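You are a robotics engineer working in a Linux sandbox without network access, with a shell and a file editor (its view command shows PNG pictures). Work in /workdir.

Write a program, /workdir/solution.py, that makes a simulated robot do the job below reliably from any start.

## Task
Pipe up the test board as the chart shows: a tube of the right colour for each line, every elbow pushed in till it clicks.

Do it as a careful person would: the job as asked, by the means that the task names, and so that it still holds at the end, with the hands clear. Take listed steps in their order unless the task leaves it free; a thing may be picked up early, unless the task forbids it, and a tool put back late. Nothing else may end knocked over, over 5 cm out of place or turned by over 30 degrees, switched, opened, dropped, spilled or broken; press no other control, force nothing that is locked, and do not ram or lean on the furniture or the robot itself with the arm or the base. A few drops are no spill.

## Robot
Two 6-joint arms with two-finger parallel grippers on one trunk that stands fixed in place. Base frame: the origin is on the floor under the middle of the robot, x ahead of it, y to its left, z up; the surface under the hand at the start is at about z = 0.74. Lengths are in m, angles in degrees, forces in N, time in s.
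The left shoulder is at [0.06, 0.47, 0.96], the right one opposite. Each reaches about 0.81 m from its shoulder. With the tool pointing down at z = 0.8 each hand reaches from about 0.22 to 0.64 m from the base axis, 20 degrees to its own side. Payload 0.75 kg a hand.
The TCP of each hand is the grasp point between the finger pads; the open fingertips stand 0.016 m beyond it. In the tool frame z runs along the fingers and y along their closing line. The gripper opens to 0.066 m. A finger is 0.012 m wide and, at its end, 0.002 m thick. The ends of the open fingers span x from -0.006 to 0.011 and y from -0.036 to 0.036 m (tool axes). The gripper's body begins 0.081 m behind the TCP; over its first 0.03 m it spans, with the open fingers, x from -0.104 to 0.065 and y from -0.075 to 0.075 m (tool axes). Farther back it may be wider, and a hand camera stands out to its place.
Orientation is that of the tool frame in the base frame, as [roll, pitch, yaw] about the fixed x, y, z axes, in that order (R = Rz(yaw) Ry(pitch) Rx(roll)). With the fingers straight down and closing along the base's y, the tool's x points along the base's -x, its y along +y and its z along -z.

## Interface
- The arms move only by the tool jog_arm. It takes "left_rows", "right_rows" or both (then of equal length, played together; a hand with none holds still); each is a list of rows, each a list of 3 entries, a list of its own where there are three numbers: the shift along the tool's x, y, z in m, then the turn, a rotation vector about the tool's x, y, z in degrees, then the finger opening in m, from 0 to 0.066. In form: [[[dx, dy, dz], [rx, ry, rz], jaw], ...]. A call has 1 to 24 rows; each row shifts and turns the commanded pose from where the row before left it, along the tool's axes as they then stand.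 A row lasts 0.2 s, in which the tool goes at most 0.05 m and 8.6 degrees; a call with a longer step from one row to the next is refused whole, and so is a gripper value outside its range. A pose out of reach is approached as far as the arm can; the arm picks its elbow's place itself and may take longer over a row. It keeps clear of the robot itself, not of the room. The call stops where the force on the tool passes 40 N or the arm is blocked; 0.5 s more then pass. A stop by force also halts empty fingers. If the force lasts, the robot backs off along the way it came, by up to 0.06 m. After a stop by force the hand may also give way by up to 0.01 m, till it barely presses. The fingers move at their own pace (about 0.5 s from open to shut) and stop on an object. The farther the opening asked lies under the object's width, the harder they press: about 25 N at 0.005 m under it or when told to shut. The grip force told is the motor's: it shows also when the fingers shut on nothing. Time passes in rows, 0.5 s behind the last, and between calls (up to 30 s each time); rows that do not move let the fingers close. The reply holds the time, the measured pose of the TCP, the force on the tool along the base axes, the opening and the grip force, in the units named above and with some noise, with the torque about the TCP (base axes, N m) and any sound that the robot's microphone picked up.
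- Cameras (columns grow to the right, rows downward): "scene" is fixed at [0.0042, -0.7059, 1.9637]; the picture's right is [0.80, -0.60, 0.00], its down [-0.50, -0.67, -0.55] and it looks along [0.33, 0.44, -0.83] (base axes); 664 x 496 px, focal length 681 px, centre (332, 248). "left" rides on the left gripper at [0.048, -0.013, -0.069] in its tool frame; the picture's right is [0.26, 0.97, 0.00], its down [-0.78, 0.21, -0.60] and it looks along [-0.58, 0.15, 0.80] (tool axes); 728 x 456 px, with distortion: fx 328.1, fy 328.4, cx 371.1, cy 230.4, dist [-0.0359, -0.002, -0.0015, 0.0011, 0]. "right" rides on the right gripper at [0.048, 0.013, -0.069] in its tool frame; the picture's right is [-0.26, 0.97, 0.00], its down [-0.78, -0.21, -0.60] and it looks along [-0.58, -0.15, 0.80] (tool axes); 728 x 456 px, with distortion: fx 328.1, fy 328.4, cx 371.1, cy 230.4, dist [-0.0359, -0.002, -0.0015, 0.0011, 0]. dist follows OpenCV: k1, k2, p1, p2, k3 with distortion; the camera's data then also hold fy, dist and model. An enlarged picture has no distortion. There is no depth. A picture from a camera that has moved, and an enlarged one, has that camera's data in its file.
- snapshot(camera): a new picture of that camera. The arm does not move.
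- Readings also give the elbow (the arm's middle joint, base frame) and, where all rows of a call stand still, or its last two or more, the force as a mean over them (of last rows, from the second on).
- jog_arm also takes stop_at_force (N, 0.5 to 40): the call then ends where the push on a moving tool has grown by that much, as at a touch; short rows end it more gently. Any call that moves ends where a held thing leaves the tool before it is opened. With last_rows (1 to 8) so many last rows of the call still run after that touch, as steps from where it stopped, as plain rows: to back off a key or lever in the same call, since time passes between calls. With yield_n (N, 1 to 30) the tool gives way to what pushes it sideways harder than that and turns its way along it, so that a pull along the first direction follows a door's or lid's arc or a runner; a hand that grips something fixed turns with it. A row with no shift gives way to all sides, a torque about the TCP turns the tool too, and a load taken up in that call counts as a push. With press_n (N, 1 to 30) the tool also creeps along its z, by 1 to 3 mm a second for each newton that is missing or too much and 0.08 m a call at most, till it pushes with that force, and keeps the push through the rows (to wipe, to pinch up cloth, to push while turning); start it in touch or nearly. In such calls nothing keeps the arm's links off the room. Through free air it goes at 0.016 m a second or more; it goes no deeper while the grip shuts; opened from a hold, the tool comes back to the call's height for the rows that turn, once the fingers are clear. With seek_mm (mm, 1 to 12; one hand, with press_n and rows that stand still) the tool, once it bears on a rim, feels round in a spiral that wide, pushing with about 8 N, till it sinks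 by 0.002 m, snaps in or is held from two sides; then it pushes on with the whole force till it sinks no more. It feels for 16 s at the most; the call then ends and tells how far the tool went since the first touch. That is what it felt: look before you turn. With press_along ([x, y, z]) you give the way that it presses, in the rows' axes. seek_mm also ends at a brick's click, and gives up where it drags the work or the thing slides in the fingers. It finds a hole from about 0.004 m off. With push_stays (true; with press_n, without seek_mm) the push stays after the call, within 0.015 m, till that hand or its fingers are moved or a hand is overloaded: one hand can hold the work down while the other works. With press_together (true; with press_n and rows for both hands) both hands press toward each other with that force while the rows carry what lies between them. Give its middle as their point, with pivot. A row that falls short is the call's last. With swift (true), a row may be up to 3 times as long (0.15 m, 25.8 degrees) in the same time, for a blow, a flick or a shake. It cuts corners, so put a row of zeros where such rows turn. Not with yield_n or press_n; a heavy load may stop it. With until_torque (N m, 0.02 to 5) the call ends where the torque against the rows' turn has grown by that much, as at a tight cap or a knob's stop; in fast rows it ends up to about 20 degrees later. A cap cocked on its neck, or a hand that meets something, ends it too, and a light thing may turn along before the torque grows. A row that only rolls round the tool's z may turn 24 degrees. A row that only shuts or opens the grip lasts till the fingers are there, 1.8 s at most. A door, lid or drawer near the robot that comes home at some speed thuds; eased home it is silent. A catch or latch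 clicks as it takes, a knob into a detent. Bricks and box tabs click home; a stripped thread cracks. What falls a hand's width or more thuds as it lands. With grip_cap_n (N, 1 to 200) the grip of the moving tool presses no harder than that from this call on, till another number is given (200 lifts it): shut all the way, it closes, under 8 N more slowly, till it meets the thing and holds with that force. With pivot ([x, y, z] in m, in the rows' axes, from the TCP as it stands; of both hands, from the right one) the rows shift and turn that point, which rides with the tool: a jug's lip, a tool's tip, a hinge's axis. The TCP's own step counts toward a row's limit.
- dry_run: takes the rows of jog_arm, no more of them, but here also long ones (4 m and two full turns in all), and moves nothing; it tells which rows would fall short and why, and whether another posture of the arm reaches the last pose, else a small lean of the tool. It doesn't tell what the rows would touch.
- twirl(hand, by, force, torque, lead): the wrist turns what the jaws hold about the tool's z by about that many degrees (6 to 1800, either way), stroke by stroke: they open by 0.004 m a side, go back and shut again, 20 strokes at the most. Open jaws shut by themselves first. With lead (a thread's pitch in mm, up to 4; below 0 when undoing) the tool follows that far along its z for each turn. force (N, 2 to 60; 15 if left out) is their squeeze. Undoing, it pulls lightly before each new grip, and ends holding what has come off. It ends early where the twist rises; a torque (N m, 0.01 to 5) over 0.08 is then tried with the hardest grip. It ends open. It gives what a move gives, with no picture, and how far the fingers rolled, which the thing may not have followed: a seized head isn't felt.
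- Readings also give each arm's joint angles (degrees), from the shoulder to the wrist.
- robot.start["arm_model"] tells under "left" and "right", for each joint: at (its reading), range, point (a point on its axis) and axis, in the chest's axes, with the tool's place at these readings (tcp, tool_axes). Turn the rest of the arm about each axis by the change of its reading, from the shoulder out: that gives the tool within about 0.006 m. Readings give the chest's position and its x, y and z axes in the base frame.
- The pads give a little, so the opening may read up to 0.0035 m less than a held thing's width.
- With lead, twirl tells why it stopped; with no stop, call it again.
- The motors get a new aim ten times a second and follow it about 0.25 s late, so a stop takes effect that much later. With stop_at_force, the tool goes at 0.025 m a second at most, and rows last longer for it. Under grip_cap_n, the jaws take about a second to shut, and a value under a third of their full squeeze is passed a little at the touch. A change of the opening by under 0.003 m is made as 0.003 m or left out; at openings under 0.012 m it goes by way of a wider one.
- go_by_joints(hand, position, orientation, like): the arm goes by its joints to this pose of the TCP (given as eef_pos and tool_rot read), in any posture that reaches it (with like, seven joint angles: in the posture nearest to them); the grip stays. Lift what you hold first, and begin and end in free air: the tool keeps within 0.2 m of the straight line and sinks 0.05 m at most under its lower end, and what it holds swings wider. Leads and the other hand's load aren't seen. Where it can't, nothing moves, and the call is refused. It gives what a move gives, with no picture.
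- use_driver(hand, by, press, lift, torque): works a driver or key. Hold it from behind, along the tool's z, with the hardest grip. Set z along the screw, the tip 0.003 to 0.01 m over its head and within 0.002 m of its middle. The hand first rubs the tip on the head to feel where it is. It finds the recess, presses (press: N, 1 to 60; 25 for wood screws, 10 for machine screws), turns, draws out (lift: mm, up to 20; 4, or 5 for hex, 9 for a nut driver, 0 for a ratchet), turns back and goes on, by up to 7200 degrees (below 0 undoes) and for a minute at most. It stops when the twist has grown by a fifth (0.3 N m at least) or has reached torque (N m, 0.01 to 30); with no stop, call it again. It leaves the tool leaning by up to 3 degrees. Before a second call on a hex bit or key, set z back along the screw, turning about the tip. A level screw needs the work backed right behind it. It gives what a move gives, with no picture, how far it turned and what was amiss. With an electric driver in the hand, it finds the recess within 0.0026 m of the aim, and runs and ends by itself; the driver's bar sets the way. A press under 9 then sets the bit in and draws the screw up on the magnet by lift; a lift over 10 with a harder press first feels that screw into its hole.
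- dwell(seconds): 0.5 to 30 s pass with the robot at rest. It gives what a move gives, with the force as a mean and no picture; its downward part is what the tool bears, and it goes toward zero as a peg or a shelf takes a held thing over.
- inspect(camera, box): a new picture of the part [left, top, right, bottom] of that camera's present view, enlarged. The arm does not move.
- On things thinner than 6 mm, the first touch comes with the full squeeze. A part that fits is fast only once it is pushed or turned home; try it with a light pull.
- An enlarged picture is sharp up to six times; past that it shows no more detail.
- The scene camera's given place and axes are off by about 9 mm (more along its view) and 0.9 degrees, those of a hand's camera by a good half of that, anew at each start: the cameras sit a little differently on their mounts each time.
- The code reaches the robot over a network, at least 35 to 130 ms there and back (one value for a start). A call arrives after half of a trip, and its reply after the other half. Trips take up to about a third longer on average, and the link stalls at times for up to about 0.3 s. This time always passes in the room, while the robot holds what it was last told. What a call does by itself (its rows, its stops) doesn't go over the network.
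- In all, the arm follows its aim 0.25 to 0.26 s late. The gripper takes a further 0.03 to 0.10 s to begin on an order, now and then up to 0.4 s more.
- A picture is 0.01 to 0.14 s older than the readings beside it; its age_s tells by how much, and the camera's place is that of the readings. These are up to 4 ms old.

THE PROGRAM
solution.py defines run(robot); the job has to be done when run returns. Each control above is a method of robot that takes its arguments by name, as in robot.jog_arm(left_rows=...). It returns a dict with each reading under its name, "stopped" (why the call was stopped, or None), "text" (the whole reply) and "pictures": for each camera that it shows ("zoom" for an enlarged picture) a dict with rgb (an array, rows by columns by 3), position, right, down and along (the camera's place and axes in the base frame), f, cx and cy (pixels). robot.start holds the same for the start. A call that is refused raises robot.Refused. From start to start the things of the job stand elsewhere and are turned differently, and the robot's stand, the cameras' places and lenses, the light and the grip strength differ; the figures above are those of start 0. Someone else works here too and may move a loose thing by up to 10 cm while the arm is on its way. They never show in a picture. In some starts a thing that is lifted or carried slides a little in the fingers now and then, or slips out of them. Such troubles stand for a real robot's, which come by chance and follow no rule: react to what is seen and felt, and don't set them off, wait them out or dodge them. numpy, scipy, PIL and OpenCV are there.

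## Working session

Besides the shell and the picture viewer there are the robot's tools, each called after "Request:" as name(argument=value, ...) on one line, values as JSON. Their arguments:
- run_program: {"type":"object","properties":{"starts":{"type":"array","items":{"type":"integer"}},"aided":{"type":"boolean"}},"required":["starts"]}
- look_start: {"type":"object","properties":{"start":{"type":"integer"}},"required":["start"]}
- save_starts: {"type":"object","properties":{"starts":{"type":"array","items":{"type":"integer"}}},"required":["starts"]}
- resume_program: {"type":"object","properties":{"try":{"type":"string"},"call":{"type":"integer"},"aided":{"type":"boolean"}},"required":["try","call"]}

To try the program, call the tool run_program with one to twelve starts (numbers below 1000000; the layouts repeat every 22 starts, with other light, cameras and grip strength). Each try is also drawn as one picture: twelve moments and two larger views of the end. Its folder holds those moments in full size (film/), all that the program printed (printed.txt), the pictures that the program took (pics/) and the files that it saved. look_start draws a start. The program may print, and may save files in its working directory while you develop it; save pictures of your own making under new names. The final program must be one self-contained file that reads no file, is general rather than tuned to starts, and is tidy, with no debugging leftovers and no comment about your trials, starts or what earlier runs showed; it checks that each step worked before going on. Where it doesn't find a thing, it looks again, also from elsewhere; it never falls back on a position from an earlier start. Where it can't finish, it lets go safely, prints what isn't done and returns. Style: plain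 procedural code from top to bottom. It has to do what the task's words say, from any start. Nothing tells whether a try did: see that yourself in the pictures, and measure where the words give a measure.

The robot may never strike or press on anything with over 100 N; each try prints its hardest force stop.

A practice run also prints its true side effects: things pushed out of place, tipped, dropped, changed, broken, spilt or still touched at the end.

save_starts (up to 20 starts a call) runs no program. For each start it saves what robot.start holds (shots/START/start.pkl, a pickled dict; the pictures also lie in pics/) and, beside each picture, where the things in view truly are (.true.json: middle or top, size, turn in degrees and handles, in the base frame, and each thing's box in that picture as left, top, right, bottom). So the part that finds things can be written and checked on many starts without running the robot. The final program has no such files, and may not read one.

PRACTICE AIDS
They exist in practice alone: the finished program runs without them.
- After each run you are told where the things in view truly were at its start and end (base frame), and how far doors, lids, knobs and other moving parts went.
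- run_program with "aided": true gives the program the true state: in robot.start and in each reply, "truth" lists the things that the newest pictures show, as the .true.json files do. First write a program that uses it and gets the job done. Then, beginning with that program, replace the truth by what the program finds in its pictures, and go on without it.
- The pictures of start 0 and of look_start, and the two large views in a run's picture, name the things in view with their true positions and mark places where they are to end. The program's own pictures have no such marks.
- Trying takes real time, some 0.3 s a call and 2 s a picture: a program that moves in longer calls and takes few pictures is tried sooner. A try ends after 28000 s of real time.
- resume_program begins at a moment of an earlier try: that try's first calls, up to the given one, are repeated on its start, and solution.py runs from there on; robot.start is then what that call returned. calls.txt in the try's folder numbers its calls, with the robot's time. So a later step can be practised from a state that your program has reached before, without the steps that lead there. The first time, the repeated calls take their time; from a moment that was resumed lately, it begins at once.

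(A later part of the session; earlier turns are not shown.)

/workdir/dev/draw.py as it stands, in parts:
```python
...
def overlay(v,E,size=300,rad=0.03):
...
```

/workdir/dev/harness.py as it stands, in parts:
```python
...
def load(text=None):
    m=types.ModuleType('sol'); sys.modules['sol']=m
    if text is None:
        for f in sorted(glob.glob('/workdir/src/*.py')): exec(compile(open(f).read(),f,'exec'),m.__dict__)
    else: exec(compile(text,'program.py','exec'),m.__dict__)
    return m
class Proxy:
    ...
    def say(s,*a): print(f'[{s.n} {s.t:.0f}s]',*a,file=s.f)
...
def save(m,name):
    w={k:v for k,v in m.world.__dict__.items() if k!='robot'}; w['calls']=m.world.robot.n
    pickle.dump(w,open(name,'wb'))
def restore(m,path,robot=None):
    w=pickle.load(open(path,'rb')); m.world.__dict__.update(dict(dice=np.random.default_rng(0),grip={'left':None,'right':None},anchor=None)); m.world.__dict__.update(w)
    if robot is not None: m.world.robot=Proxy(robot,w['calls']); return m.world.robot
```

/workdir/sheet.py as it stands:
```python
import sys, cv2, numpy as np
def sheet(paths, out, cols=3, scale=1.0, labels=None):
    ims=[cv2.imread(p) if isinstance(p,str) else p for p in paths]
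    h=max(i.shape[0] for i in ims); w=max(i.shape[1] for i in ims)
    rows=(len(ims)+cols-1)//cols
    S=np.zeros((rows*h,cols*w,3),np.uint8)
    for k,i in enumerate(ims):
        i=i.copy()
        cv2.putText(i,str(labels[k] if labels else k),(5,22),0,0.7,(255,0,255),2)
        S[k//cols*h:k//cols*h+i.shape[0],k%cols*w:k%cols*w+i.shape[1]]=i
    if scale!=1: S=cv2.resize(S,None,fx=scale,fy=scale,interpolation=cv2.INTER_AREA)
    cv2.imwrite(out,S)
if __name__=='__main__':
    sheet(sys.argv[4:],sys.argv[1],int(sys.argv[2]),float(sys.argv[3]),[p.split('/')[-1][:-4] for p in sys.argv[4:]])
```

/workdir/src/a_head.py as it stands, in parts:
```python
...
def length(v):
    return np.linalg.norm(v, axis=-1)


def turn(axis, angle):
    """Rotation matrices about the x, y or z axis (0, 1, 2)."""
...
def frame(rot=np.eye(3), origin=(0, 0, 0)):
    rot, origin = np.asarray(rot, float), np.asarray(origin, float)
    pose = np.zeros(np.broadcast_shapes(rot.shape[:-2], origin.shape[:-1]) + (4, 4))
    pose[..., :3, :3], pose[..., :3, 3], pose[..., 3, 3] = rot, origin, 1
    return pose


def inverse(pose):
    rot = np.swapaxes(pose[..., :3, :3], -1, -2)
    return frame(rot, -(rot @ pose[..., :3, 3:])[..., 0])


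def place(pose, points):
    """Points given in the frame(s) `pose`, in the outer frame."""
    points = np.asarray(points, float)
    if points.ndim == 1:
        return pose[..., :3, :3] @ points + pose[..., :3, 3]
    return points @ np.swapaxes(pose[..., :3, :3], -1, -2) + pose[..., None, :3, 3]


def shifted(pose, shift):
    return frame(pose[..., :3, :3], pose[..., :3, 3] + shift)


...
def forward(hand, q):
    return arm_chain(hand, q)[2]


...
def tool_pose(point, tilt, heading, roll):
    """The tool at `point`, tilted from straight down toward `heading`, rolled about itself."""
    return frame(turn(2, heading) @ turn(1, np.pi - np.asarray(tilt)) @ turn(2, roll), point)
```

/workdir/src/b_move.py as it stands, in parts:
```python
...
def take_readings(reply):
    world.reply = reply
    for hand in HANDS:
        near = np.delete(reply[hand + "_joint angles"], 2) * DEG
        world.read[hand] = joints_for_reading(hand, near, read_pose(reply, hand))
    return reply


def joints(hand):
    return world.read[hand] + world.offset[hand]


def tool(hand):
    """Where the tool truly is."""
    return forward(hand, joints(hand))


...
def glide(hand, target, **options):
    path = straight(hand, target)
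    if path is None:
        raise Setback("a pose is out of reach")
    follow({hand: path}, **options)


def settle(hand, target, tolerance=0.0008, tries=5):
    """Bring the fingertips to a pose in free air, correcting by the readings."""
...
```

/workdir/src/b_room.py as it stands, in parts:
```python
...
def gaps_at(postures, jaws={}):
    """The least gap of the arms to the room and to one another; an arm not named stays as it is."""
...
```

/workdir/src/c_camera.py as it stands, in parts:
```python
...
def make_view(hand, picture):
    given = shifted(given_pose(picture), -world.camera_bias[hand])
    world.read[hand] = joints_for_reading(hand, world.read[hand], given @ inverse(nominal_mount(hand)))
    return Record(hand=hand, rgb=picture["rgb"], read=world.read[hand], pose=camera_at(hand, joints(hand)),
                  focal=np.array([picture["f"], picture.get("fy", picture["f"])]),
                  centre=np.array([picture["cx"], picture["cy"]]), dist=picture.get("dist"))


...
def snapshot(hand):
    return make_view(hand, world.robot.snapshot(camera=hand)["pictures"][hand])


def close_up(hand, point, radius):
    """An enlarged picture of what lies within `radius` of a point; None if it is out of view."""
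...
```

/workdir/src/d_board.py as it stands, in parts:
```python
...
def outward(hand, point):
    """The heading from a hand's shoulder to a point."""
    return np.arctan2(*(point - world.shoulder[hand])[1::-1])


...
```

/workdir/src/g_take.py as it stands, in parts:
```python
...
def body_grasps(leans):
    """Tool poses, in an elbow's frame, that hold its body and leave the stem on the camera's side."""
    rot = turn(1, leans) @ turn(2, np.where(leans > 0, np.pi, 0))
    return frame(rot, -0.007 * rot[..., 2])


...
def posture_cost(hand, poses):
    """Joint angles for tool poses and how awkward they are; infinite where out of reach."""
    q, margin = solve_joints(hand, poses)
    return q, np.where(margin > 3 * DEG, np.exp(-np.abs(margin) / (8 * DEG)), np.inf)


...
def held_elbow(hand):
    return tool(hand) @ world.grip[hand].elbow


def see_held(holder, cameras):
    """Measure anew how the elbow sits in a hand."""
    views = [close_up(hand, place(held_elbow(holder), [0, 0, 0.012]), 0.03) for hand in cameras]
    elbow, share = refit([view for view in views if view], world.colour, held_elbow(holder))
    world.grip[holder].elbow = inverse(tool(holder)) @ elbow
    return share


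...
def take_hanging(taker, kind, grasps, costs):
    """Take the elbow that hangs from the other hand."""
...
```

```bash
cd /workdir; cat src/g_take.py src/y_note.py src/z_main.py dev/harness.py dev/last.sh dev/notes.sh dev/py
```

```text
# ---------------------------------------------------------------- taking an elbow in the air

WIDTH = {"body": 0.013, "stem": 0.006, "tube": 0.004}


def pause(seconds):
    take_readings(world.robot.dwell(seconds=seconds))


def body_grasps(leans):
    """Tool poses, in an elbow's frame, that hold its body and leave the stem on the camera's side."""
    rot = turn(1, leans) @ turn(2, np.where(leans > 0, np.pi, 0))
    return frame(rot, -0.007 * rot[..., 2])


def stem_grasps():
    """Tool poses, in an elbow's frame, that hold its stem, and how much less good each one is."""
    slants, bearings, rolls = (v.ravel() * DEG for v in np.meshgrid([20, 40, 60, 80], np.arange(0, 360, 30), [180, 0]))
    rot = turn(2, bearings) @ turn(1, np.pi + slants) @ turn(2, rolls)
    return (frame(rot, [0, 0, 0.0268] - (0.013 - 0.003 * np.sin(slants))[:, None] * rot[..., 2]),
            np.abs(slants - 40 * DEG) + 0.6 * (rolls == 0))


def backed_off(pose, distance):
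    return shifted(pose, -distance * pose[..., :3, 2])


def look_at(hand, point, distance, earlier=(), tilts=(20, 105)):
    """Bring a hand's camera to see a point, from a direction that the earlier views did not have."""
    draw = world.dice.uniform
    poses = aim_camera(hand, point, distance * draw(0.9, 1.1, 1500), draw(*tilts, 1500) * DEG,
                       outward(hand, point) + draw(-100, 100, 1500) * DEG, draw(-np.pi, np.pi, 1500))
    q, margin = solve_joints(hand, poses)
    eyes = (poses @ world.mount[hand])[:, :3, 3]
    cost = length((q - joints(hand)) * [2, 2, 2, 1, 1, 0.5]) + 100 * (margin < 8 * DEG) + 20 * np.maximum(0, unit(point - eyes)[:, 2] + 0.05)
    for view in earlier:
        cost += 8 * np.maximum(0, 45 * DEG - angle_between(point - eyes, point - view.pose[:3, 3]))
    other = arm_balls(OTHER[hand], joints(OTHER[hand]))
    for n in np.argsort(cost)[:150]:
        sight = np.linspace(eyes[n], point + 0.03 * unit(eyes[n] - point), 20), np.linspace(0.005, 0.012, 20)
        if (cost[n] < 100 and gaps_at({hand: q[n]}) > 0.025 and load_slack({hand: q[n]}) > 0.01
                and ball_gaps(sight, other) > 0 and go({hand: q[n]})):
            return snapshot(hand)
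    raise Setback(f"the {hand} camera finds no place to look from")


def thickness(views, colour, points):
    """For each view, how deep the points lie within what has that colour."""
    depths = []
    for view in views:
        pixels = project(view, points)
        depth = sample(depth_in(has_colour(view, colour)), pixels) * pixel_size(view, points)
        depths.append(np.where(in_picture(view, pixels), depth, -0.01))
    return np.array(depths)


def lattice(middle, half, step):
    return middle + np.stack(np.meshgrid(*[np.arange(-h, h + step / 2, step) for h in half], indexing="ij"), axis=-1)


def find_bulk(views, colour, points):
    """The middle of the elbow that the views show among the points, if they do show one."""
    depths = thickness(views, colour, points)
    score = np.sort(np.minimum(depths, 0.016 - depths), axis=0)[max(0, len(views) - 3)]
    if score.max() < 0.0035:
        return None
    return points[(score > 0.003) & (length(points - points[score.argmax()]) < 0.018)].mean(axis=0)


def wait_till_still(hand, colour, point):
    """A close picture of a hanging elbow once it has stopped swinging."""
    for _ in range(8):
        views = [close_up(hand, point, 0.05)]
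        for _ in range(2):
            time.sleep(0.15)
            views.append(close_up(hand, point, 0.05))
        if views[0] is None:
            break
        scale = pixel_size(views[0], point)
        depths = [depth_in(has_colour(view, colour)) * scale for view in views]
        swing = max(np.abs(depth - depths[0])[depths[0] > 0.003].max(initial=0) for depth in depths[1:])
        note("swing", swing)
        if swing < 0.0012:
            return views[-1]
        pause(np.clip(swing * 2000, 3, 15))
    raise Setback("the elbow does not come to rest")


def find_hanging(hand, colour, middle, half):
    """The pose of an elbow that hangs somewhere about `middle`, and points of the tube near it."""
    points = lattice(middle, half, 0.003).reshape(-1, 3)
    views, details, spot = [], [], None
    for _ in range(6):
        views.append(look_at(hand, middle if spot is None else spot, 0.27 if spot is None else 0.18, views[-3:]))
        if len(views) == 1:
            wait_till_still(hand, colour, middle)
            views = [snapshot(hand)]
        spot = find_bulk(views[-4:], colour, points) if len(views) > 1 else None
        details.append(spot is not None and close_up(hand, spot, 0.04) or views[-1])
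        if spot is not None and len(views) > 2:
            elbow, cost = match_elbow(details[-3:], colour, any_way_round(spot))
            elbow, share = sharpen_elbow(details[-3:], colour, elbow)
            note("hanging", cost, share, elbow[:3, 3], "stem", elbow[:3, 2], "arm", elbow[:3, 0], views=details[-3:], elbow=elbow)
            if share > 0.55:
                around = lattice(spot + [0, 0, 0.02], (0.06, 0.06, 0.07), 0.0025).reshape(-1, 3)
                around = around[ray_free(elbow, around)]
                return elbow, around[thickness(views[-3:], colour, around).min(axis=0) > 0]
    raise Setback("the hanging elbow was not found")


def ray_free(elbow, points):
    return length(points - place(elbow, BULK)) > 0.022


def posture_cost(hand, poses):
    """Joint angles for tool poses and how awkward they are; infinite where out of reach."""
    q, margin = solve_joints(hand, poses)
    return q, np.where(margin > 3 * DEG, np.exp(-np.abs(margin) / (8 * DEG)), np.inf)


def arrange(taker, shown, elbows, show_costs, grasps, grasp_costs, jaw):
    """Choose among poses of the holding hand, each with the elbow's pose, and among grasps for the other."""
    holder = OTHER[taker]
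    held, held_cost = posture_cost(holder, shown)
    held_cost = show_costs + np.where(show_costs < 0, 0, held_cost + 0.15 * length(held - joints(holder)))
    usable = np.nonzero(np.isfinite(held_cost))[0]
    poses = elbows[usable, None] @ grasps
    (at, at_cost), (before, before_cost) = posture_cost(taker, poses), posture_cost(taker, backed_off(poses, 0.05))
    cost = grasp_costs + at_cost + before_cost + 0.5 * np.maximum(0, poses[..., 2, 2]) + held_cost[usable, None]
    order = np.argsort(cost, axis=None)[:min(np.isfinite(cost).sum(), 3000)]
    for first in range(0, len(order), 100):
        m, g = np.unravel_index(order[first:first + 100], cost.shape)
        near, far = ({holder: held[usable[m]], taker: q[m, g]} for q in (at, before))
        bodies = [(middles[:, FINGER_BALLS:], radii[FINGER_BALLS:]) for middles, radii in (arm_balls(hand, near[hand]) for hand in HANDS)]
        free = ((gaps_at(near, {taker: jaw}) > 0.0025) & (gaps_at(far, {taker: jaw}) > 0.012) & (ball_gaps(*bodies) > 0.012)
                & (np.minimum(*[room_gaps(balls) for balls in bodies]) > 0.04) & (load_slack(far) > 0))
        if free.any():
            n = free.argmax()
            note("arranged", usable[m[n]], g[n], cost[m[n], g[n]], "taker z", poses[m[n], g[n], :3, 2], "holder z", shown[usable[m[n]], :3, 2])
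            return usable[m[n]], grasps[g[n]]
    raise Setback("no way to take the elbow was found")


FINGER_BALLS = int((hand_balls("left", 0)[:, 2] > -0.07).sum())


def meeting_points(count):
    """Places over the board where both hands can work on an elbow."""
    if world.anchor is None:
        return world.dice.uniform([0.33, -0.08, 0.98], [0.46, 0.08, 1.1], (count, 3))
    return world.anchor + world.dice.uniform([-0.12, -0.1, 0.1], [0.03, 0.1, 0.17], (count, 3))


def tube_costs(hand, grasps, jaw, tube):
    """How much the tube, given as points in the elbow's frame, is in the way of each grasp."""
    if not len(tube):
        return np.zeros(len(grasps))
    tube = tube[::len(tube) // 150 + 1]
    balls = hand_balls(hand, jaw)
    gaps = np.min([ball_gaps((place(backed_off(grasps, back), balls[:, :3]), balls[:, 3]), (tube, np.zeros(len(tube))))
                   for back in (0, 0.015, 0.03, 0.05)], axis=0)
    return 500 * np.maximum(0, 0.004 - gaps)


def refit(views, colour, expected):
    """The pose of an elbow that is about as expected, and the share of its outline that fits."""
    stray = world.dice.normal(0, [0.25] * 3 + [0.002] * 3, (40, 6))
    elbow, cost = match_elbow(views, colour, expected @ nudge(stray), dark=0)
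    elbow, share = sharpen_elbow(views, colour, elbow)
    note("refit", cost, share, "shift", (inverse(expected) @ elbow)[:3, 3] * 1000, "turn", rotvec(expected[:3, :3].T @ elbow[:3, :3]) / DEG, views=views, elbow=elbow)
    return elbow, share


def held_elbow(hand):
    return tool(hand) @ world.grip[hand].elbow


def see_held(holder, cameras):
    """Measure anew how the elbow sits in a hand."""
    views = [close_up(hand, place(held_elbow(holder), [0, 0, 0.012]), 0.03) for hand in cameras]
    elbow, share = refit([view for view in views if view], world.colour, held_elbow(holder))
    world.grip[holder].elbow = inverse(tool(holder)) @ elbow
    return share


def close_on(taker, aim, grasp, kind):
    """Go in from where the hand waits, and close on the elbow whose pose `aim` gives."""
    glide(taker, backed_off(aim() @ grasp, 0.012), stride=0.015)
    settle(taker, backed_off(aim() @ grasp, 0.012), 0.002, 2)
    glide(taker, aim() @ grasp, stride=0.008)
    note("settled", settle(taker, aim() @ grasp, 0.0013, 3))
    expected = inverse(tool(taker)) @ aim()
    set_jaw(taker, 0)
    note("opening", opening(taker))
    if not -0.0035 < opening(taker) - WIDTH[kind] < 0.0012:
        let_go(taker)
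        raise Setback("the fingers missed the elbow")
    expected[1, 3] = 0
    world.grip[taker] = Record(kind=kind, elbow=expected)


def let_go(hand, back=0.05):
    """Open a hand and draw it back along its fingers."""
    set_jaw(hand, min(opening(hand) + 0.018, JAW_OPEN))
    world.grip[hand] = None
    for distance in (back, 0.6 * back, 0.3 * back):
        path = straight(hand, backed_off(tool(hand), distance))
        if path is not None:
            return follow({hand: path}, stride=0.02)


def take_hanging(taker, kind, grasps, costs):
    """Take the elbow that hangs from the other hand."""
    holder, jaw = OTHER[taker], WIDTH[kind] + 0.022
    middle, half = tool(holder)[:3, 3] - [0, 0, 0.19], (0.08, 0.08, 0.07)
    for _ in range(5):
        elbow, tube = find_hanging(taker, world.colour, middle, half)
        now = tool(holder)
        world.hanging = np.linspace(0, elbow[:3, 3] - now[:3, 3], 9)[1:]
        in_way = tube_costs(taker, grasps, jaw, place(inverse(elbow), tube))
        swivel, lean = turn(2, world.dice.uniform(-np.pi, np.pi, 1200)), world.dice.normal(0, [0.4, 0.4, 0], (1200, 3))
        spots = meeting_points(1200)
        swivel[0], lean[0], spots[0] = np.eye(3), 0, elbow[:3, 3]
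        shown = frame(swivel @ Rotation.from_rotvec(lean).as_matrix() @ now[:3, :3], spots - swivel @ world.hanging[-1])
        elbows = frame(swivel @ elbow[:3, :3], spots)
        choice, grasp = arrange(taker, shown, elbows, np.append(-1.5, length(lean[1:])), grasps, costs + in_way, jaw)
        if choice == 0:
            set_jaw(taker, jaw)
            travel(taker, backed_off(elbow @ grasp, 0.05))
            return close_on(taker, lambda: shifted(elbow, tool(holder)[:3, 3] - now[:3, 3]), grasp, kind)
        park(taker)
        travel(holder, shown[choice], stride=0.02)
        middle, half = place(elbows[choice], BULK), (0.06,) * 3
    raise Setback("the elbow does not hang as needed")


def take_over(taker, kind, grasps, costs):
    """Take the elbow out of the other hand."""
    holder, jaw = OTHER[taker], WIDTH[kind] + 0.016
    set_jaw(taker, jaw)
    look_at(taker, held_elbow(holder)[:3, 3], 0.17, [Record(pose=camera_at(holder, joints(holder)))])
    see_held(holder, HANDS)
    elbows = frame(Rotation.random(4000, random_state=world.dice).as_matrix(), meeting_points(4000))
    shown = elbows @ inverse(world.grip[holder].elbow)
    choice, grasp = arrange(taker, shown, elbows, 1 + elbows[:, 2, 0], grasps, costs, jaw)
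    waiting = backed_off(elbows[choice] @ grasp, 0.05)
    if not go({holder: solve_joints(holder, shown[choice])[0], taker: solve_joints(taker, waiting)[0]}, stride=0.03):
        park(taker)
        travel(holder, shown[choice], stride=0.03)
        travel(taker, waiting)
    see_held(holder, HANDS)
    close_on(taker, lambda: held_elbow(holder), grasp, kind)
    let_go(holder)


def note(*words, views=None, elbow=None, image=None):
    import draw, pickle
    robot = world.robot
    if not hasattr(robot, "say"):
        return print(*words)
    robot.say(*[np.round(w, 4) if isinstance(w, (float, np.floating, np.ndarray)) else w for w in words])
    if views:
        cv2.imwrite(f"n{robot.n:04d}_{words[0]}.jpg", np.hstack([draw.overlay(v, elbow) for v in views]))
    if image is not None:
        cv2.imwrite(f"n{robot.n:04d}_{words[0]}.jpg", image)

def park(hand):
    travel(hand, tool_pose([0.33, -0.42 * SIDE[hand], 1.02], 10 * DEG, 0, 0))


def begin(robot):
    start = robot.start
    world.robot = robot
    world.shoulder = {hand: np.round(start["chest position"], 3) + start["arm_model"][hand]["point"][1] for hand in HANDS}
    world.offset = {hand: np.zeros(6) for hand in HANDS}
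    world.mount = {hand: nominal_mount(hand) for hand in HANDS}
    world.calibration = np.zeros(28)
    world.board = frame(turn(2, -np.pi / 2), [0.46, -0.03, TABLE_Z + PORT_HEIGHT])
    world.read = {}
    world.dice = np.random.default_rng(0)
    world.grip = {hand: None for hand in HANDS}
    world.anchor = None
    take_readings(start)
    world.command = dict(world.read)
    world.jaw = {hand: JAW_OPEN for hand in HANDS}
    world.camera_bias = {hand: start["pictures"][hand]["position"] - (tool(hand) @ world.mount[hand])[:3, 3]
                         for hand in HANDS}
    world.lens = {hand: make_view(hand, start["pictures"][hand]) for hand in HANDS}


def run(robot):
    begin(robot)
    calibrate()
"""Dev helpers: load the parts into one module, log calls, keep checkpoints."""
import glob, pickle, sys, time, types, traceback, os, copy
import numpy as np
np.set_printoptions(precision=4,suppress=True,linewidth=200)
def source(): return ''.join(open(f).read() for f in sorted(glob.glob('/workdir/src/*.py')))
def load(text=None):
    m=types.ModuleType('sol'); sys.modules['sol']=m
    if text is None:
        for f in sorted(glob.glob('/workdir/src/*.py')): exec(compile(open(f).read(),f,'exec'),m.__dict__)
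    else: exec(compile(text,'program.py','exec'),m.__dict__)
    return m
class Proxy:
    def __init__(s,robot,base=0):
        s.robot=robot; s.start=robot.start; s.Refused=robot.Refused; s.n=base; s.f=open('log.txt','w',buffering=1); s.last=None; s.t=0
    def say(s,*a): print(f'[{s.n} {s.t:.0f}s]',*a,file=s.f)
    def __getattr__(s,name):
        def call(**kw):
            r=getattr(s.robot,name)(**kw); s.n+=1; s.last=r; s.t=r.get('t',s.t)
            extra={k:v for k,v in r.items() if k not in('text','pictures','truth','t','taken') and v is not None and not k.startswith(('left_','right_','chest')) and 'allow a turn' not in k and 'times; it has' not in k}
            if extra: s.say('   reply:',extra)
            return r
        return call
def save(m,name):
    w={k:v for k,v in m.world.__dict__.items() if k!='robot'}; w['calls']=m.world.robot.n
    pickle.dump(w,open(name,'wb'))
def restore(m,path,robot=None):
    w=pickle.load(open(path,'rb')); m.world.__dict__.update(dict(dice=np.random.default_rng(0),grip={'left':None,'right':None},anchor=None)); m.world.__dict__.update(w)
    if robot is not None: m.world.robot=Proxy(robot,w['calls']); return m.world.robot
#!/bin/bash
# last.sh N cols scale : sheet of the last N pictures of the newest try
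d=${4:-$(ls -d /workdir/runs/* | tail -1)}; cd $d/pics; python3 /workdir/sheet.py /workdir/tmp/a.png $2 $3 $(ls *.png | sort -n | tail -$1)
#!/bin/bash
# notes.sh cols scale [pattern] [dir]: sheet of the note pictures of the newest try
d=${4:-$(ls -d /workdir/runs/* | tail -1)}; cd $d; rm -f /workdir/tmp/a.png; python3 /workdir/sheet.py /workdir/tmp/a.png $1 $2 $(ls n*${3}*.jpg)
#!/bin/bash
rm -f /workdir/tmp/a.png; ulimit -v 2500000; OMP_NUM_THREADS=1 OPENBLAS_NUM_THREADS=1 PYTHONPATH=/workdir/dev:/workdir:$PYTHONPATH timeout ${T:-300} python3 -u "$@" 2>&1
```

View /workdir/start0/pics/000_scene.png

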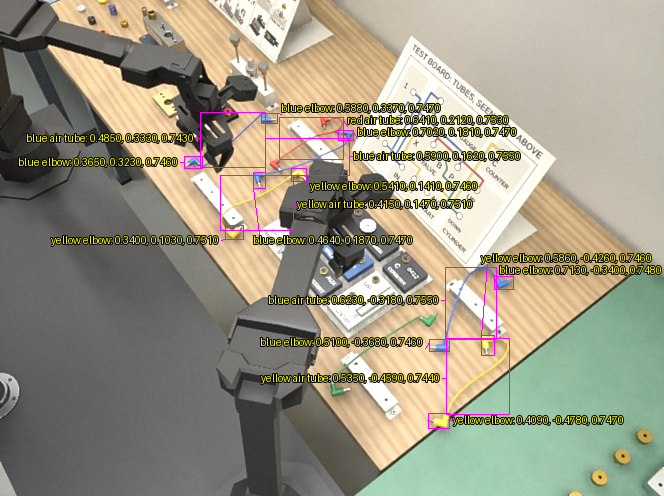

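```bash
cd /workdir/runs/015_start3; ls . film pics | head -80; cat log.txt | tail -30; cat printed.txt | tail -20; tail -8 calls.txt
```

```text
.:
calls.txt
film
film.png
log.txt
n0158_hanging.jpg
pics
printed.txt
solution.py
taken.pkl

film:
00_167s.png
01_167s.png
02_177s.png
03_177s.png
04_177s.png
05_177s.png
06_186s.png
07_186s.png
08_186s.png
09_186s.png
10_191s.png
11_191s.png

pics:
175_zoom.json
175_zoom.png
177_left.json
177_left.png
178_zoom.json
178_zoom.png
179_zoom.json
179_zoom.png
180_zoom.json
180_zoom.png
181_left.json
181_left.png
183_left.json
183_left.png
184_zoom.json
184_zoom.png
187_left.json
187_left.png
188_zoom.json
188_zoom.png
[151 169s] swing 0.0006
[158 176s] hanging 0.1123 0.8467 [ 0.4073 -0.0762  0.9484] stem [0.7631 0.6449 0.0428] arm [-0.6457  0.7636  0.0065]
[158 176s] arranged 0 10 -1.3956 taker z [-0.216  -0.9086 -0.3575] holder z [ 0.2734  0.3251 -0.9053]
[163 187s] settled 0.0007
[164 188s] opening 0.0041
Traceback (most recent call last):
  File "solution.py", line 10, in run
    park('right')
    ~~~~^^^^^^^^^
  File "/workdir/src/z_main.py", line 3, in park
    travel(hand, tool_pose([0.33, -0.42 * SIDE[hand], 1.02], 10 * DEG, 0, 0))
    ~~~~~~^^^^^^^^^^^^^^^^^^^^^^^^^^^^^^^^^^^^^^^^^^^^^^^^^^^^^^^^^^^^^^^^^^^
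  File "/workdir/src/b_room.py", line 147, in travel
    raise Setback(f"the {hand} arm finds no free way")
sol.Setback: the right arm finds no free way
159 178.7 s jog_arm
160 183.7 s jog_arm
161 185.0 s jog_arm
162 186.2 s jog_arm
163 187.1 s jog_arm
164 188.2 s jog_arm
165 189.4 s jog_arm
166 190.7 s jog_arm
```

View /workdir/runs/015_start3/film/11_191s.png

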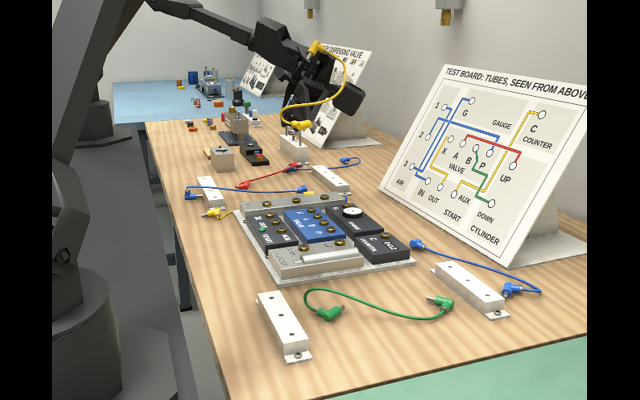

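View /workdir/runs/015_start3/film/08_186s.png

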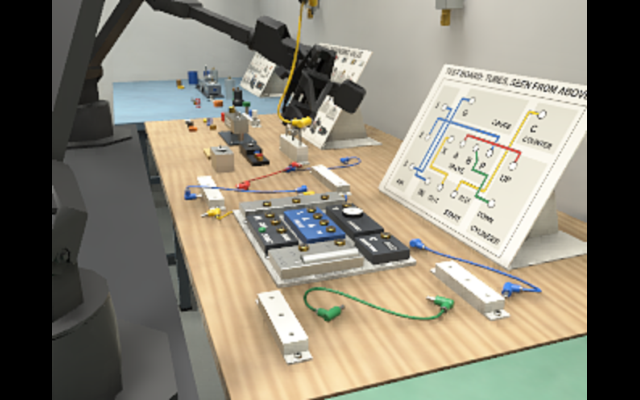

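```bash
cd /workdir; cat > solution.py <<'EOF'
import sys; sys.path.insert(0,'/workdir/dev')
from harness import *
def run(robot):
    m=load(); globals().update({k:v for k,v in m.__dict__.items() if k!='run' and not k.startswith('__')})
    P=restore(m,'/workdir/runs/013_start3/end.pkl',robot); take_readings(robot.start)
    world.colour='yellow'
    leans=np.array([-40,-35,-30,30,35,40.])*DEG
    take_hanging('left','body',body_grasps(leans),np.abs(np.abs(leans)-35*DEG))
    P.say(world.grip['left'].elbow, world.grip['right'])
    save(m,'taken.pkl')
    see_held('left',['left'])
    P.say(world.grip['left'].elbow)
    save(m,'end.pkl')
EOF
```

```text
(no output)
```

Request:
resume_program(try="013_start3", call=146)

```text
start 3: the program ran to its end; ended at 191 s after 22 calls; force stops 0; side effects: tb yellow4 a is still touched; tb yellow4 is still touched; picture: runs/016_start3/film.png
truly, at the start (base frame, m): blue air tube middle [0.366, 0.219, 0.754]; blue elbow middle [0.267, 0.232, 0.753], turned -97.0 degrees; blue elbow middle [0.495, 0.209, 0.746], turned 166.0 degrees; blue air tube middle [0.64, -0.257, 0.743]; blue elbow middle [0.588, -0.142, 0.746], turned -179.0 degrees; blue elbow middle [0.624, -0.33, 0.747], turned 141.0 degrees; blue air tube middle [0.632, 0.353, 0.747]; blue elbow middle [0.513, 0.352, 0.747], turned 127.0 degrees; blue elbow middle [0.675, 0.383, 0.748], turned 177.0 degrees; yellow air tube middle [0.391, 0.128, 0.744]; yellow elbow middle [0.284, 0.112, 0.746], turned -151.0 degrees; yellow elbow middle [0.491, 0.158, 0.746], turned -92.0 degrees; yellow air tube middle [0.402, -0.384, 0.755]; yellow elbow middle [0.353, -0.372, 0.746], turned 150.0 degrees; yellow elbow middle [0.525, -0.387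, 0.746], turned -180.0 degrees; red air tube middle [0.462, 0.323, 0.751]
truly, at the end (base frame, m): blue air tube middle [0.366, 0.219, 0.754]; blue elbow middle [0.267, 0.232, 0.753], turned -97.0 degrees; blue elbow middle [0.495, 0.209, 0.746], turned 166.0 degrees; blue air tube middle [0.64, -0.257, 0.743]; blue elbow middle [0.588, -0.142, 0.746], turned -179.0 degrees; blue elbow middle [0.624, -0.33, 0.747], turned 141.0 degrees; blue air tube middle [0.632, 0.353, 0.747]; blue elbow middle [0.513, 0.352, 0.747], turned 127.0 degrees; blue elbow middle [0.675, 0.383, 0.748], turned 177.0 degrees; yellow air tube middle [0.391, 0.128, 0.744]; yellow elbow middle [0.284, 0.112, 0.746], turned -151.0 degrees; yellow elbow middle [0.491, 0.158, 0.746], turned -92.0 degrees; yellow air tube middle [0.401, -0.053, 1.043]; yellow elbow middle [0.412, -0.061, 0.949], turned 175.0 degrees; yellow elbow middle [0.444, -0.014, 1.125], turned 145.0 degrees; red air tube middle [0.462, 0.323, 0.751]
```

```bash
cd /workdir; cat runs/016_start3/log.txt; dev/notes.sh 1 0.7
```

```text
[151 169s] swing 0.0004
[158 176s] hanging 0.11 0.8299 [ 0.4073 -0.0761  0.9485] stem [0.7638 0.6441 0.0416] arm [-0.6445  0.7646 -0.0048]
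[158 176s] arranged 0 0 -0.6085 taker z [0.9994 0.002  0.035 ] holder z [ 0.2734  0.3251 -0.9053]
[166 190s] settled 0.0004
[167 191s] opening 0.0115
[167 191s] [[ 0.7685 -0.0018  0.6398 -0.0001]
 [ 0.0032  1.     -0.0011  0.    ]
 [-0.6398  0.0029  0.7685  0.0066]
 [ 0.      0.      0.      1.    ]] namespace(kind='tube')
[168 191s] refit 0.1317 0.5938 shift [-0.1034  0.0372  4.1084] turn [ -2.1084 -10.1224  13.8861]
[168 191s] [[ 0.8423 -0.2195  0.4923  0.0025]
 [ 0.2448  0.9695  0.0134  0.    ]
 [-0.4802  0.1093  0.8703  0.0098]
 [ 0.      0.      0.      1.    ]]
```

View /workdir/tmp/a.png

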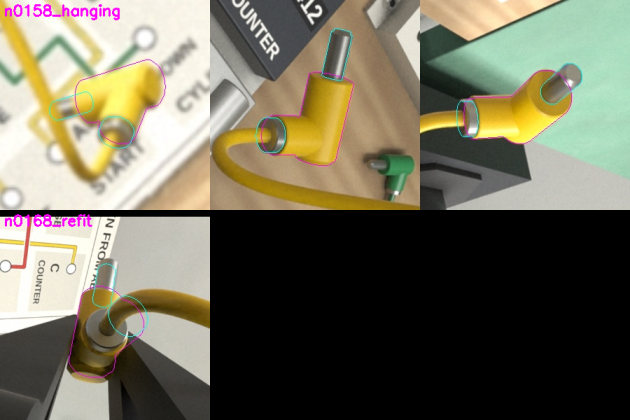

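```bash
cd /workdir; cat dev/draw.py; ls runs/016_start3/pics | tail -4; cat > tmp/t.py <<'EOF'
from harness import *
import cv2, json, draw
m=load(); globals().update({k:v for k,v in m.__dict__.items() if not k.startswith('__')})
restore(m,'/workdir/runs/016_start3/taken.pkl')
f=sorted(glob.glob('/workdir/runs/016_start3/pics/*zoom.png'))[-1]
j=json.load(open(f[:-3]+'json')); print(j)
j['rgb']=cv2.imread(f)[...,::-1].copy()
for k in('position','right','down','along'): j[k]=np.array(j[k])
v=make_view('left',j)
a=draw.overlay(v,held_elbow('left'))
print(a.shape,v.rgb.shape)
cv2.imwrite('/workdir/tmp/a.png',np.hstack([cv2.resize(a,(456,456)),cv2.resize(v.rgb[...,::-1],(728,456))]))
EOF
dev/py tmp/t.py
```

```text
import cv2,numpy as np,sys
def overlay(v,E,size=300,rad=0.03):
    m=sys.modules['sol']
    c=m.project(v,m.place(E,[0.004,0,0.009])); s=rad/m.pixel_size(v,E[:3,3]); 
    g=np.linspace(-s,s,size); px=np.stack(np.meshgrid(g,g),-1)+c
    im=cv2.remap(v.rgb,np.float32(px),None,cv2.INTER_LINEAR)[...,::-1].copy(); d=m.rays(v,px.reshape(-1,2))
    for ps,col in((m.PLASTIC,(255,0,255)),(m.STEEL,(255,255,0))):
        k=(m.ray_gaps(v,E,d,ps)<0).reshape(size,size).astype(np.uint8); cv2.drawContours(im,cv2.findContours(k,cv2.RETR_LIST,cv2.CHAIN_APPROX_NONE)[0],-1,col,1)
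    return im
188_zoom.json
188_zoom.png
199_zoom.json
199_zoom.png
{'position': [0.3255, -0.0331, 0.9365], 'right': [-0.0459, 0.2385, 0.97], 'down': [-0.6275, -0.7625, 0.1578], 'along': [0.7773, -0.6014, 0.1847], 'f': 704.1, 'cx': 343.8, 'cy': 369.4, 'age_s': 0.037}
(300, 300, 3) (453, 728, 3)
```

View /workdir/tmp/a.png

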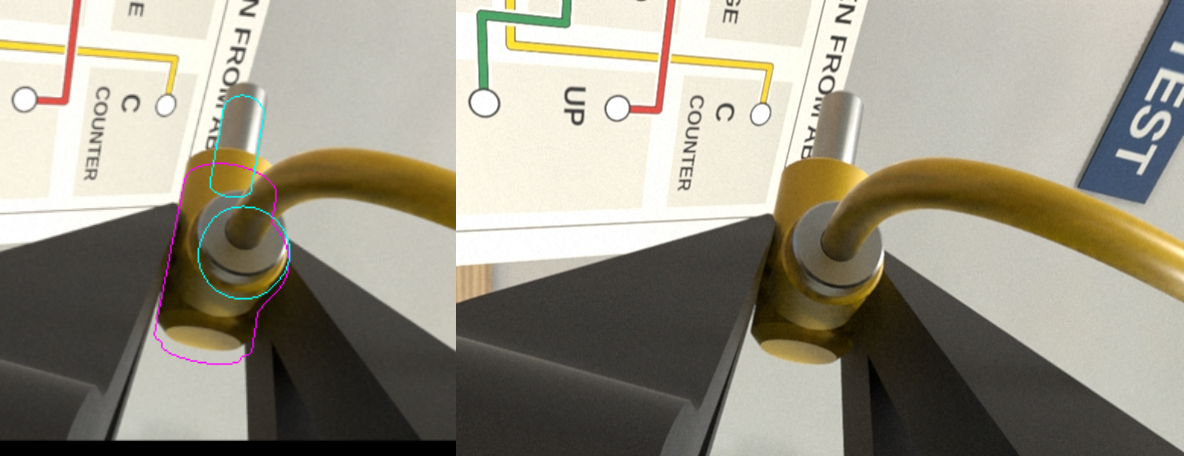

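```bash
cd /workdir; cat > solution.py <<'EOF'
import sys; sys.path.insert(0,'/workdir/dev')
from harness import *
def run(robot):
    m=load(); globals().update({k:v for k,v in m.__dict__.items() if k!='run' and not k.startswith('__')})
    P=restore(m,'/workdir/runs/016_start3/taken.pkl',robot); take_readings(robot.start)
    m.SPAN=0.21
    E=world.grip['left'].elbow; E[:3,3]+=[0.0015,0,0.0005]
    port=place(world.board,PORTS['X'])
    best=None
    az=np.arange(0,360,5)*DEG
    el=frame(turn(2,az)@turn(0,np.pi),port+[0,0,0.030+0.04])
    q,c=posture_cost('left',el@inverse(E)); n=np.argmin(c+0.1*length(q[:,3:4])); P.say(az[n]/DEG,c[n],q[n]/DEG, (el[n]@inverse(E))[:3,2])
    R=tool_pose(port+[-0.03,-0.1,0.17],25*DEG,outward('right',port),np.arange(0,360,10)*DEG); qr,cr=posture_cost('right',R); k=np.argmin(cr+length(qr-joints('right')))
    P.say(go({'left':q[n],'right':qr[k]},stride=0.025))
    T=shifted(el[n],[0,0,-0.034])@inverse(E)
    glide('left',T,stride=0.01); P.say(settle('left',T))
    close_up('left',port,0.03); close_up('right',port,0.03); snapshot('left'); snapshot('right')
    world.T=T; world.port=port
    save(m,'end.pkl')
EOF
```

```text
(no output)
```

Request:
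resume_program(try="016_start3", call=167)

```text
start 3: the program crashed; ended at 200 s after 5 calls; force stops 0; side effects: tb yellow4 a is still touched; tb yellow4 is still touched; picture: runs/017_start3/film.png
truly, at the start (base frame, m): blue air tube middle [0.366, 0.219, 0.754]; blue elbow middle [0.267, 0.232, 0.753], turned -97.0 degrees; blue elbow middle [0.495, 0.209, 0.746], turned 166.0 degrees; blue air tube middle [0.64, -0.257, 0.743]; blue elbow middle [0.588, -0.142, 0.746], turned -179.0 degrees; blue elbow middle [0.624, -0.33, 0.747], turned 141.0 degrees; blue air tube middle [0.632, 0.353, 0.747]; blue elbow middle [0.513, 0.352, 0.747], turned 127.0 degrees; blue elbow middle [0.675, 0.383, 0.748], turned 177.0 degrees; yellow air tube middle [0.391, 0.128, 0.744]; yellow elbow middle [0.284, 0.112, 0.746], turned -151.0 degrees; yellow elbow middle [0.491, 0.158, 0.746], turned -92.0 degrees; yellow air tube middle [0.402, -0.384, 0.755]; yellow elbow middle [0.353, -0.372, 0.746], turned 150.0 degrees; yellow elbow middle [0.525, -0.387, 0.746], turned -180.0 degrees; red air tube middle [0.462, 0.323, 0.751]
truly, at the end (base frame, m): blue air tube middle [0.366, 0.219, 0.754]; blue elbow middle [0.267, 0.232, 0.753], turned -97.0 degrees; blue elbow middle [0.495, 0.209, 0.746], turned 166.0 degrees; blue air tube middle [0.64, -0.257, 0.743]; blue elbow middle [0.588, -0.142, 0.746], turned -179.0 degrees; blue elbow middle [0.624, -0.33, 0.747], turned 141.0 degrees; blue air tube middle [0.632, 0.353, 0.747]; blue elbow middle [0.513, 0.352, 0.747], turned 127.0 degrees; blue elbow middle [0.675, 0.383, 0.748], turned 177.0 degrees; yellow air tube middle [0.391, 0.128, 0.744]; yellow elbow middle [0.284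, 0.112, 0.746], turned -151.0 degrees; yellow elbow middle [0.491, 0.158, 0.746], turned -92.0 degrees; yellow air tube middle [0.422, -0.018, 0.867]; yellow elbow middle [0.431, 0.003, 0.801], turned 79.0 degrees; yellow elbow middle [0.437, -0.041, 0.922], turned 136.0 degrees; red air tube middle [0.462, 0.323, 0.751]
Traceback (most recent call last):
  File "solution.py", line 16, in run
    glide('left',T,stride=0.01); P.say(settle('left',T))
                                       ~~~~~~^^^^^^^^^^
  File "/workdir/src/b_move.py", line 130, in settle
    glide(hand, target, stride=0.015)
    ~~~~~^^^^^^^^^^^^^^^^^^^^^^^^^^^^
  File "/workdir/src/b_move.py", line 121, in glide
    follow({hand: path}, **options)
    ~~~~~~^^^^^^^^^^^^^^^^^^^^^^^^^
  File "/workdir/src/b_move.py", line 101, in follow
    raise Setback("the arm was stopped: " + reply["stopped"])
sol.Setback: the arm was stopped: stopped in row 1 (left hand): the arm was blocked; the commanded pose is now the measured one
```

```bash
cd /workdir; cat runs/017_start3/log.txt; cat runs/017_start3/calls.txt | tail -6; ls runs/017_start3/film
```

```text
[167 0s] 170.0 0.04458101488833416 [ 58.5619  41.1709  77.509  -45.57    42.4023  78.1921] [ 0.6306 -0.1083 -0.7685]
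[168 195s] True
[172 200s]    reply: {'stopped': 'stopped in row 1 (left hand): the arm was blocked; the commanded pose is now the measured one', 'stops so far': 1, 'stopped in row 1 (left hand)': 'the arm was blocked; the commanded pose is now the measured one'}
167 190.8 s jog_arm
168 195.1 s jog_arm
169 197.1 s jog_arm
170 198.5 s jog_arm
171 199.7 s jog_arm
172 200.4 s jog_arm
00_167s.png
01_167s.png
02_177s.png
03_177s.png
04_177s.png
05_186s.png
06_186s.png
07_197s.png
08_197s.png
09_197s.png
10_200s.png
11_200s.png
```

View /workdir/runs/017_start3/film.png

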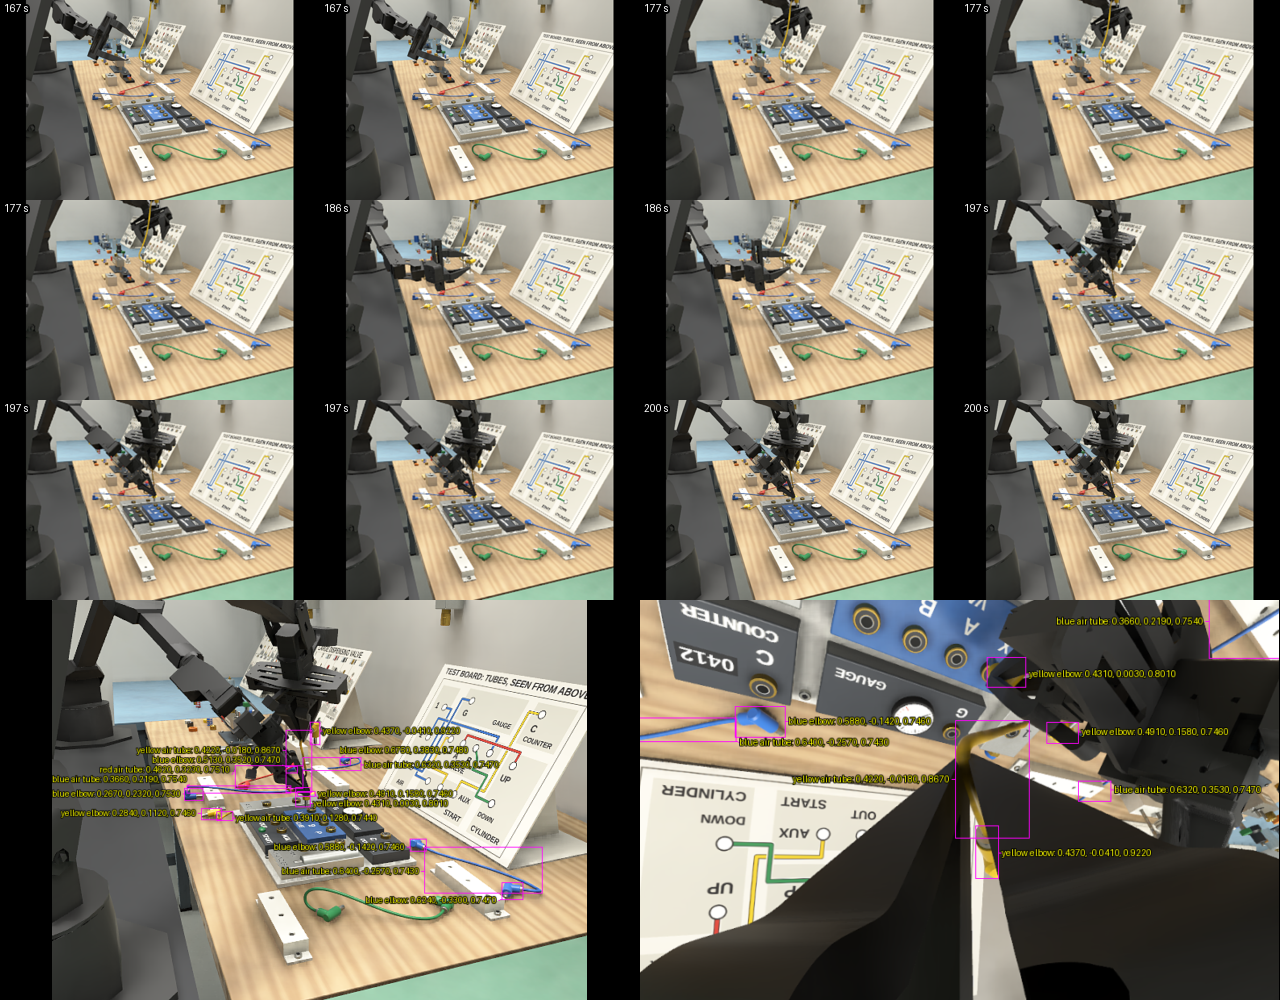

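```bash
cd /workdir; python3 - <<'EOF'
s=open('dev/harness.py').read()
s=s.replace("            if extra: s.say('   reply:',extra)\n","""            if extra: s.say('   reply:',extra)
            if s.trace and name not in('snapshot','inspect'):
                m=sys.modules['sol']
                for h in s.trace: s.say('  ',name,h,'pos',np.array(r[h+'_eef_pos']),'cmd',m.forward(h,m.world.command[h])[:3,3],'F',r[h+'_ft_force'],'M',r[h+'_moment'],'op',r[h+'_opening'],r[h+'_grasp_force'])
""").replace("s.last=None; s.t=0","s.last=None; s.t=0; s.trace=()")
open('dev/harness.py','w').write(s)
s=open('solution.py').read()
s=s.replace("    glide('left',T,stride=0.01); P.say(settle('left',T))","""    P.trace=HANDS; world.T=T; world.port=port; save(m,'above.pkl')
    glide('left',T,stride=0.01); P.say(gaps_at({}),tool('left')[:3,3]-T[:3,3]); save(m,'near.pkl'); P.say(P.last['text'])
    try: P.say(settle('left',T))
    except Setback: P.say(P.last['text'])""")
open('solution.py','w').write(s)
EOF
```

```text
(no output)
```

Request:
resume_program(try="016_start3", call=167)

```text
start 3: the program ran to its end; ended at 200 s after 8 calls; force stops 0; side effects: tb yellow4 a is still touched; tb yellow4 is still touched; picture: runs/018_start3/film.png
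truly, at the start (base frame, m): blue air tube middle [0.366, 0.219, 0.754]; blue elbow middle [0.267, 0.232, 0.753], turned -97.0 degrees; blue elbow middle [0.495, 0.209, 0.746], turned 166.0 degrees; blue air tube middle [0.64, -0.257, 0.743]; blue elbow middle [0.588, -0.142, 0.746], turned -179.0 degrees; blue elbow middle [0.624, -0.33, 0.747], turned 141.0 degrees; blue air tube middle [0.632, 0.353, 0.747]; blue elbow middle [0.513, 0.352, 0.747], turned 127.0 degrees; blue elbow middle [0.675, 0.383, 0.748], turned 177.0 degrees; yellow air tube middle [0.391, 0.128, 0.744]; yellow elbow middle [0.284, 0.112, 0.746], turned -151.0 degrees; yellow elbow middle [0.491, 0.158, 0.746], turned -92.0 degrees; yellow air tube middle [0.402, -0.384, 0.755]; yellow elbow middle [0.353, -0.372, 0.746], turned 150.0 degrees; yellow elbow middle [0.525, -0.387, 0.746], turned -180.0 degrees; red air tube middle [0.462, 0.323, 0.751]
truly, at the end (base frame, m): blue air tube middle [0.366, 0.219, 0.754]; blue elbow middle [0.267, 0.232, 0.753], turned -97.0 degrees; blue elbow middle [0.495, 0.209, 0.746], turned 166.0 degrees; blue air tube middle [0.64, -0.257, 0.743]; blue elbow middle [0.588, -0.142, 0.746], turned -179.0 degrees; blue elbow middle [0.624, -0.33, 0.747], turned 141.0 degrees; blue air tube middle [0.632, 0.353, 0.747]; blue elbow middle [0.513, 0.352, 0.747], turned 127.0 degrees; blue elbow middle [0.675, 0.383, 0.748], turned 177.0 degrees; yellow air tube middle [0.391, 0.128, 0.744]; yellow elbow middle [0.284, 0.112, 0.746], turned -151.0 degrees; yellow elbow middle [0.491, 0.158, 0.746], turned -92.0 degrees; yellow air tube middle [0.421, -0.018, 0.866]; yellow elbow middle [0.43, 0.002, 0.8], turned 79.0 degrees; yellow elbow middle [0.436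, -0.04, 0.921], turned 137.0 degrees; red air tube middle [0.462, 0.323, 0.751]
```

```bash
cd /workdir; cat runs/018_start3/log.txt; dev/last.sh 4 2 0.8
```

```text
[167 0s] 170.0 0.04458101488833416 [ 58.5619  41.1709  77.509  -45.57    42.4023  78.1921] [ 0.6306 -0.1083 -0.7685]
[168 195s] True
[169 197s]    jog_arm left pos [ 0.4322 -0.0083  0.8287] cmd [0.4461 0.0122 0.8625] F [-2.2, -11.5, 9.7] M [0.46, -0.04, 0.19] op 0.0113 33.6
[169 197s]    jog_arm right pos [ 0.4121 -0.0726  0.9379] cmd [ 0.4211 -0.0791  0.9417] F [-5.0, -2.5, -6.5] M [-0.01, -0.05, -0.01] op 0.0022 33.3
[169 197s] 0.027732953 [-0.0128 -0.0192  0.0122]
[169 197s] t: 197.1
left_eef_pos: [0.4322, -0.0083, 0.8287]
left_tool_rot: [-179.5, 42.0, 165.1]
left_ft_force: [-2.2, -11.5, 9.7]
left_moment: [0.46, -0.04, 0.19]
left_opening: 0.0113
left_grasp_force: 33.6
left_joint angles: [61.1, 43.7, 0.0, 78.2, -51.1, 37.7, 82.1]
left_elbow: [0.1811, 0.2509, 1.1359]
right_eef_pos: [0.4121, -0.0726, 0.9379]
right_tool_rot: [176.2, 23.9, -139.8]
right_ft_force: [-5.0, -2.5, -6.5]
right_moment: [-0.01, -0.05, -0.01]
right_opening: 0.0022
right_grasp_force: 33.3
right_joint angles: [48.3, 21.5, 0.0, 87.5, 0.7, 46.9, 6.8]
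right_elbow: [0.1699, -0.3471, 1.2169]
left joints allow a turn about the tool's z of: [260.0, -90.0]
chest position: [-0.0, 0.0001, 0.9601]
chest axes: [[1.0, 0.0, 0.0], [0.0, 1.0, 0.0], [0.0, 0.0, 1.0]]
[170 198s]    jog_arm left pos [ 0.4287 -0.0045  0.8169] cmd [ 0.4329 -0.0096  0.8357] F [-4.3, -14.2, 14.5] M [0.31, -0.15, -0.05] op 0.0113 33.1
[170 198s]    jog_arm right pos [ 0.4082 -0.0688  0.9343] cmd [ 0.4211 -0.0791  0.9417] F [-1.7, 3.5, -10.7] M [-0.09, -0.02, -0.02] op 0.0022 32.4
[171 200s]    reply: {'stopped': 'stopped in row 3 (left hand): the arm was blocked; the commanded pose is now the measured one', 'stops so far': 1, 'stopped in row 3 (left hand)': 'the arm was blocked; the commanded pose is now the measured one'}
[171 200s]    jog_arm left pos [ 0.4288 -0.0038  0.8192] cmd [0.4454 0.0134 0.8144] F [0.0, -0.9, -0.5] M [0.19, -0.11, 0.07] op 0.0115 33.1
[171 200s]    jog_arm right pos [ 0.4072 -0.0668  0.9343] cmd [ 0.4211 -0.0791  0.9417] F [2.7, 3.8, 1.2] M [-0.23, 0.15, 0.0] op 0.002 33.3
[171 200s] t: 200.0
left_eef_pos: [0.4288, -0.0038, 0.8192]
left_tool_rot: [-179.6, 41.0, 166.9]
left_ft_force: [0.0, -0.9, -0.5]
left_moment: [0.19, -0.11, 0.07]
left_opening: 0.0115
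left_grasp_force: 33.1
left_joint angles: [61.4, 44.4, 0.0, 78.5, -50.8, 38.7, 83.8]
left_elbow: [0.181, 0.2482, 1.133]
right_eef_pos: [0.4072, -0.0668, 0.9343]
right_tool_rot: [176.0, 23.8, -139.3]
right_ft_force: [2.7, 3.8, 1.2]
right_moment: [-0.23, 0.15, 0.0]
right_opening: 0.002
right_grasp_force: 33.3
right_joint angles: [49.0, 22.0, 0.0, 87.4, 0.9, 46.6, 6.9]
right_elbow: [0.17, -0.3441, 1.2161]
left joints allow a turn about the tool's z of: [260.0, -90.0]
chest position: [-0.0, 0.0001, 0.9601]
chest axes: [[1.0, 0.0, 0.0], [0.0, 1.0, 0.0], [0.0, 0.0, 1.0]]
stops so far: 1
stopped in row 3 (left hand): the arm was blocked; the commanded pose is now the measured one
```

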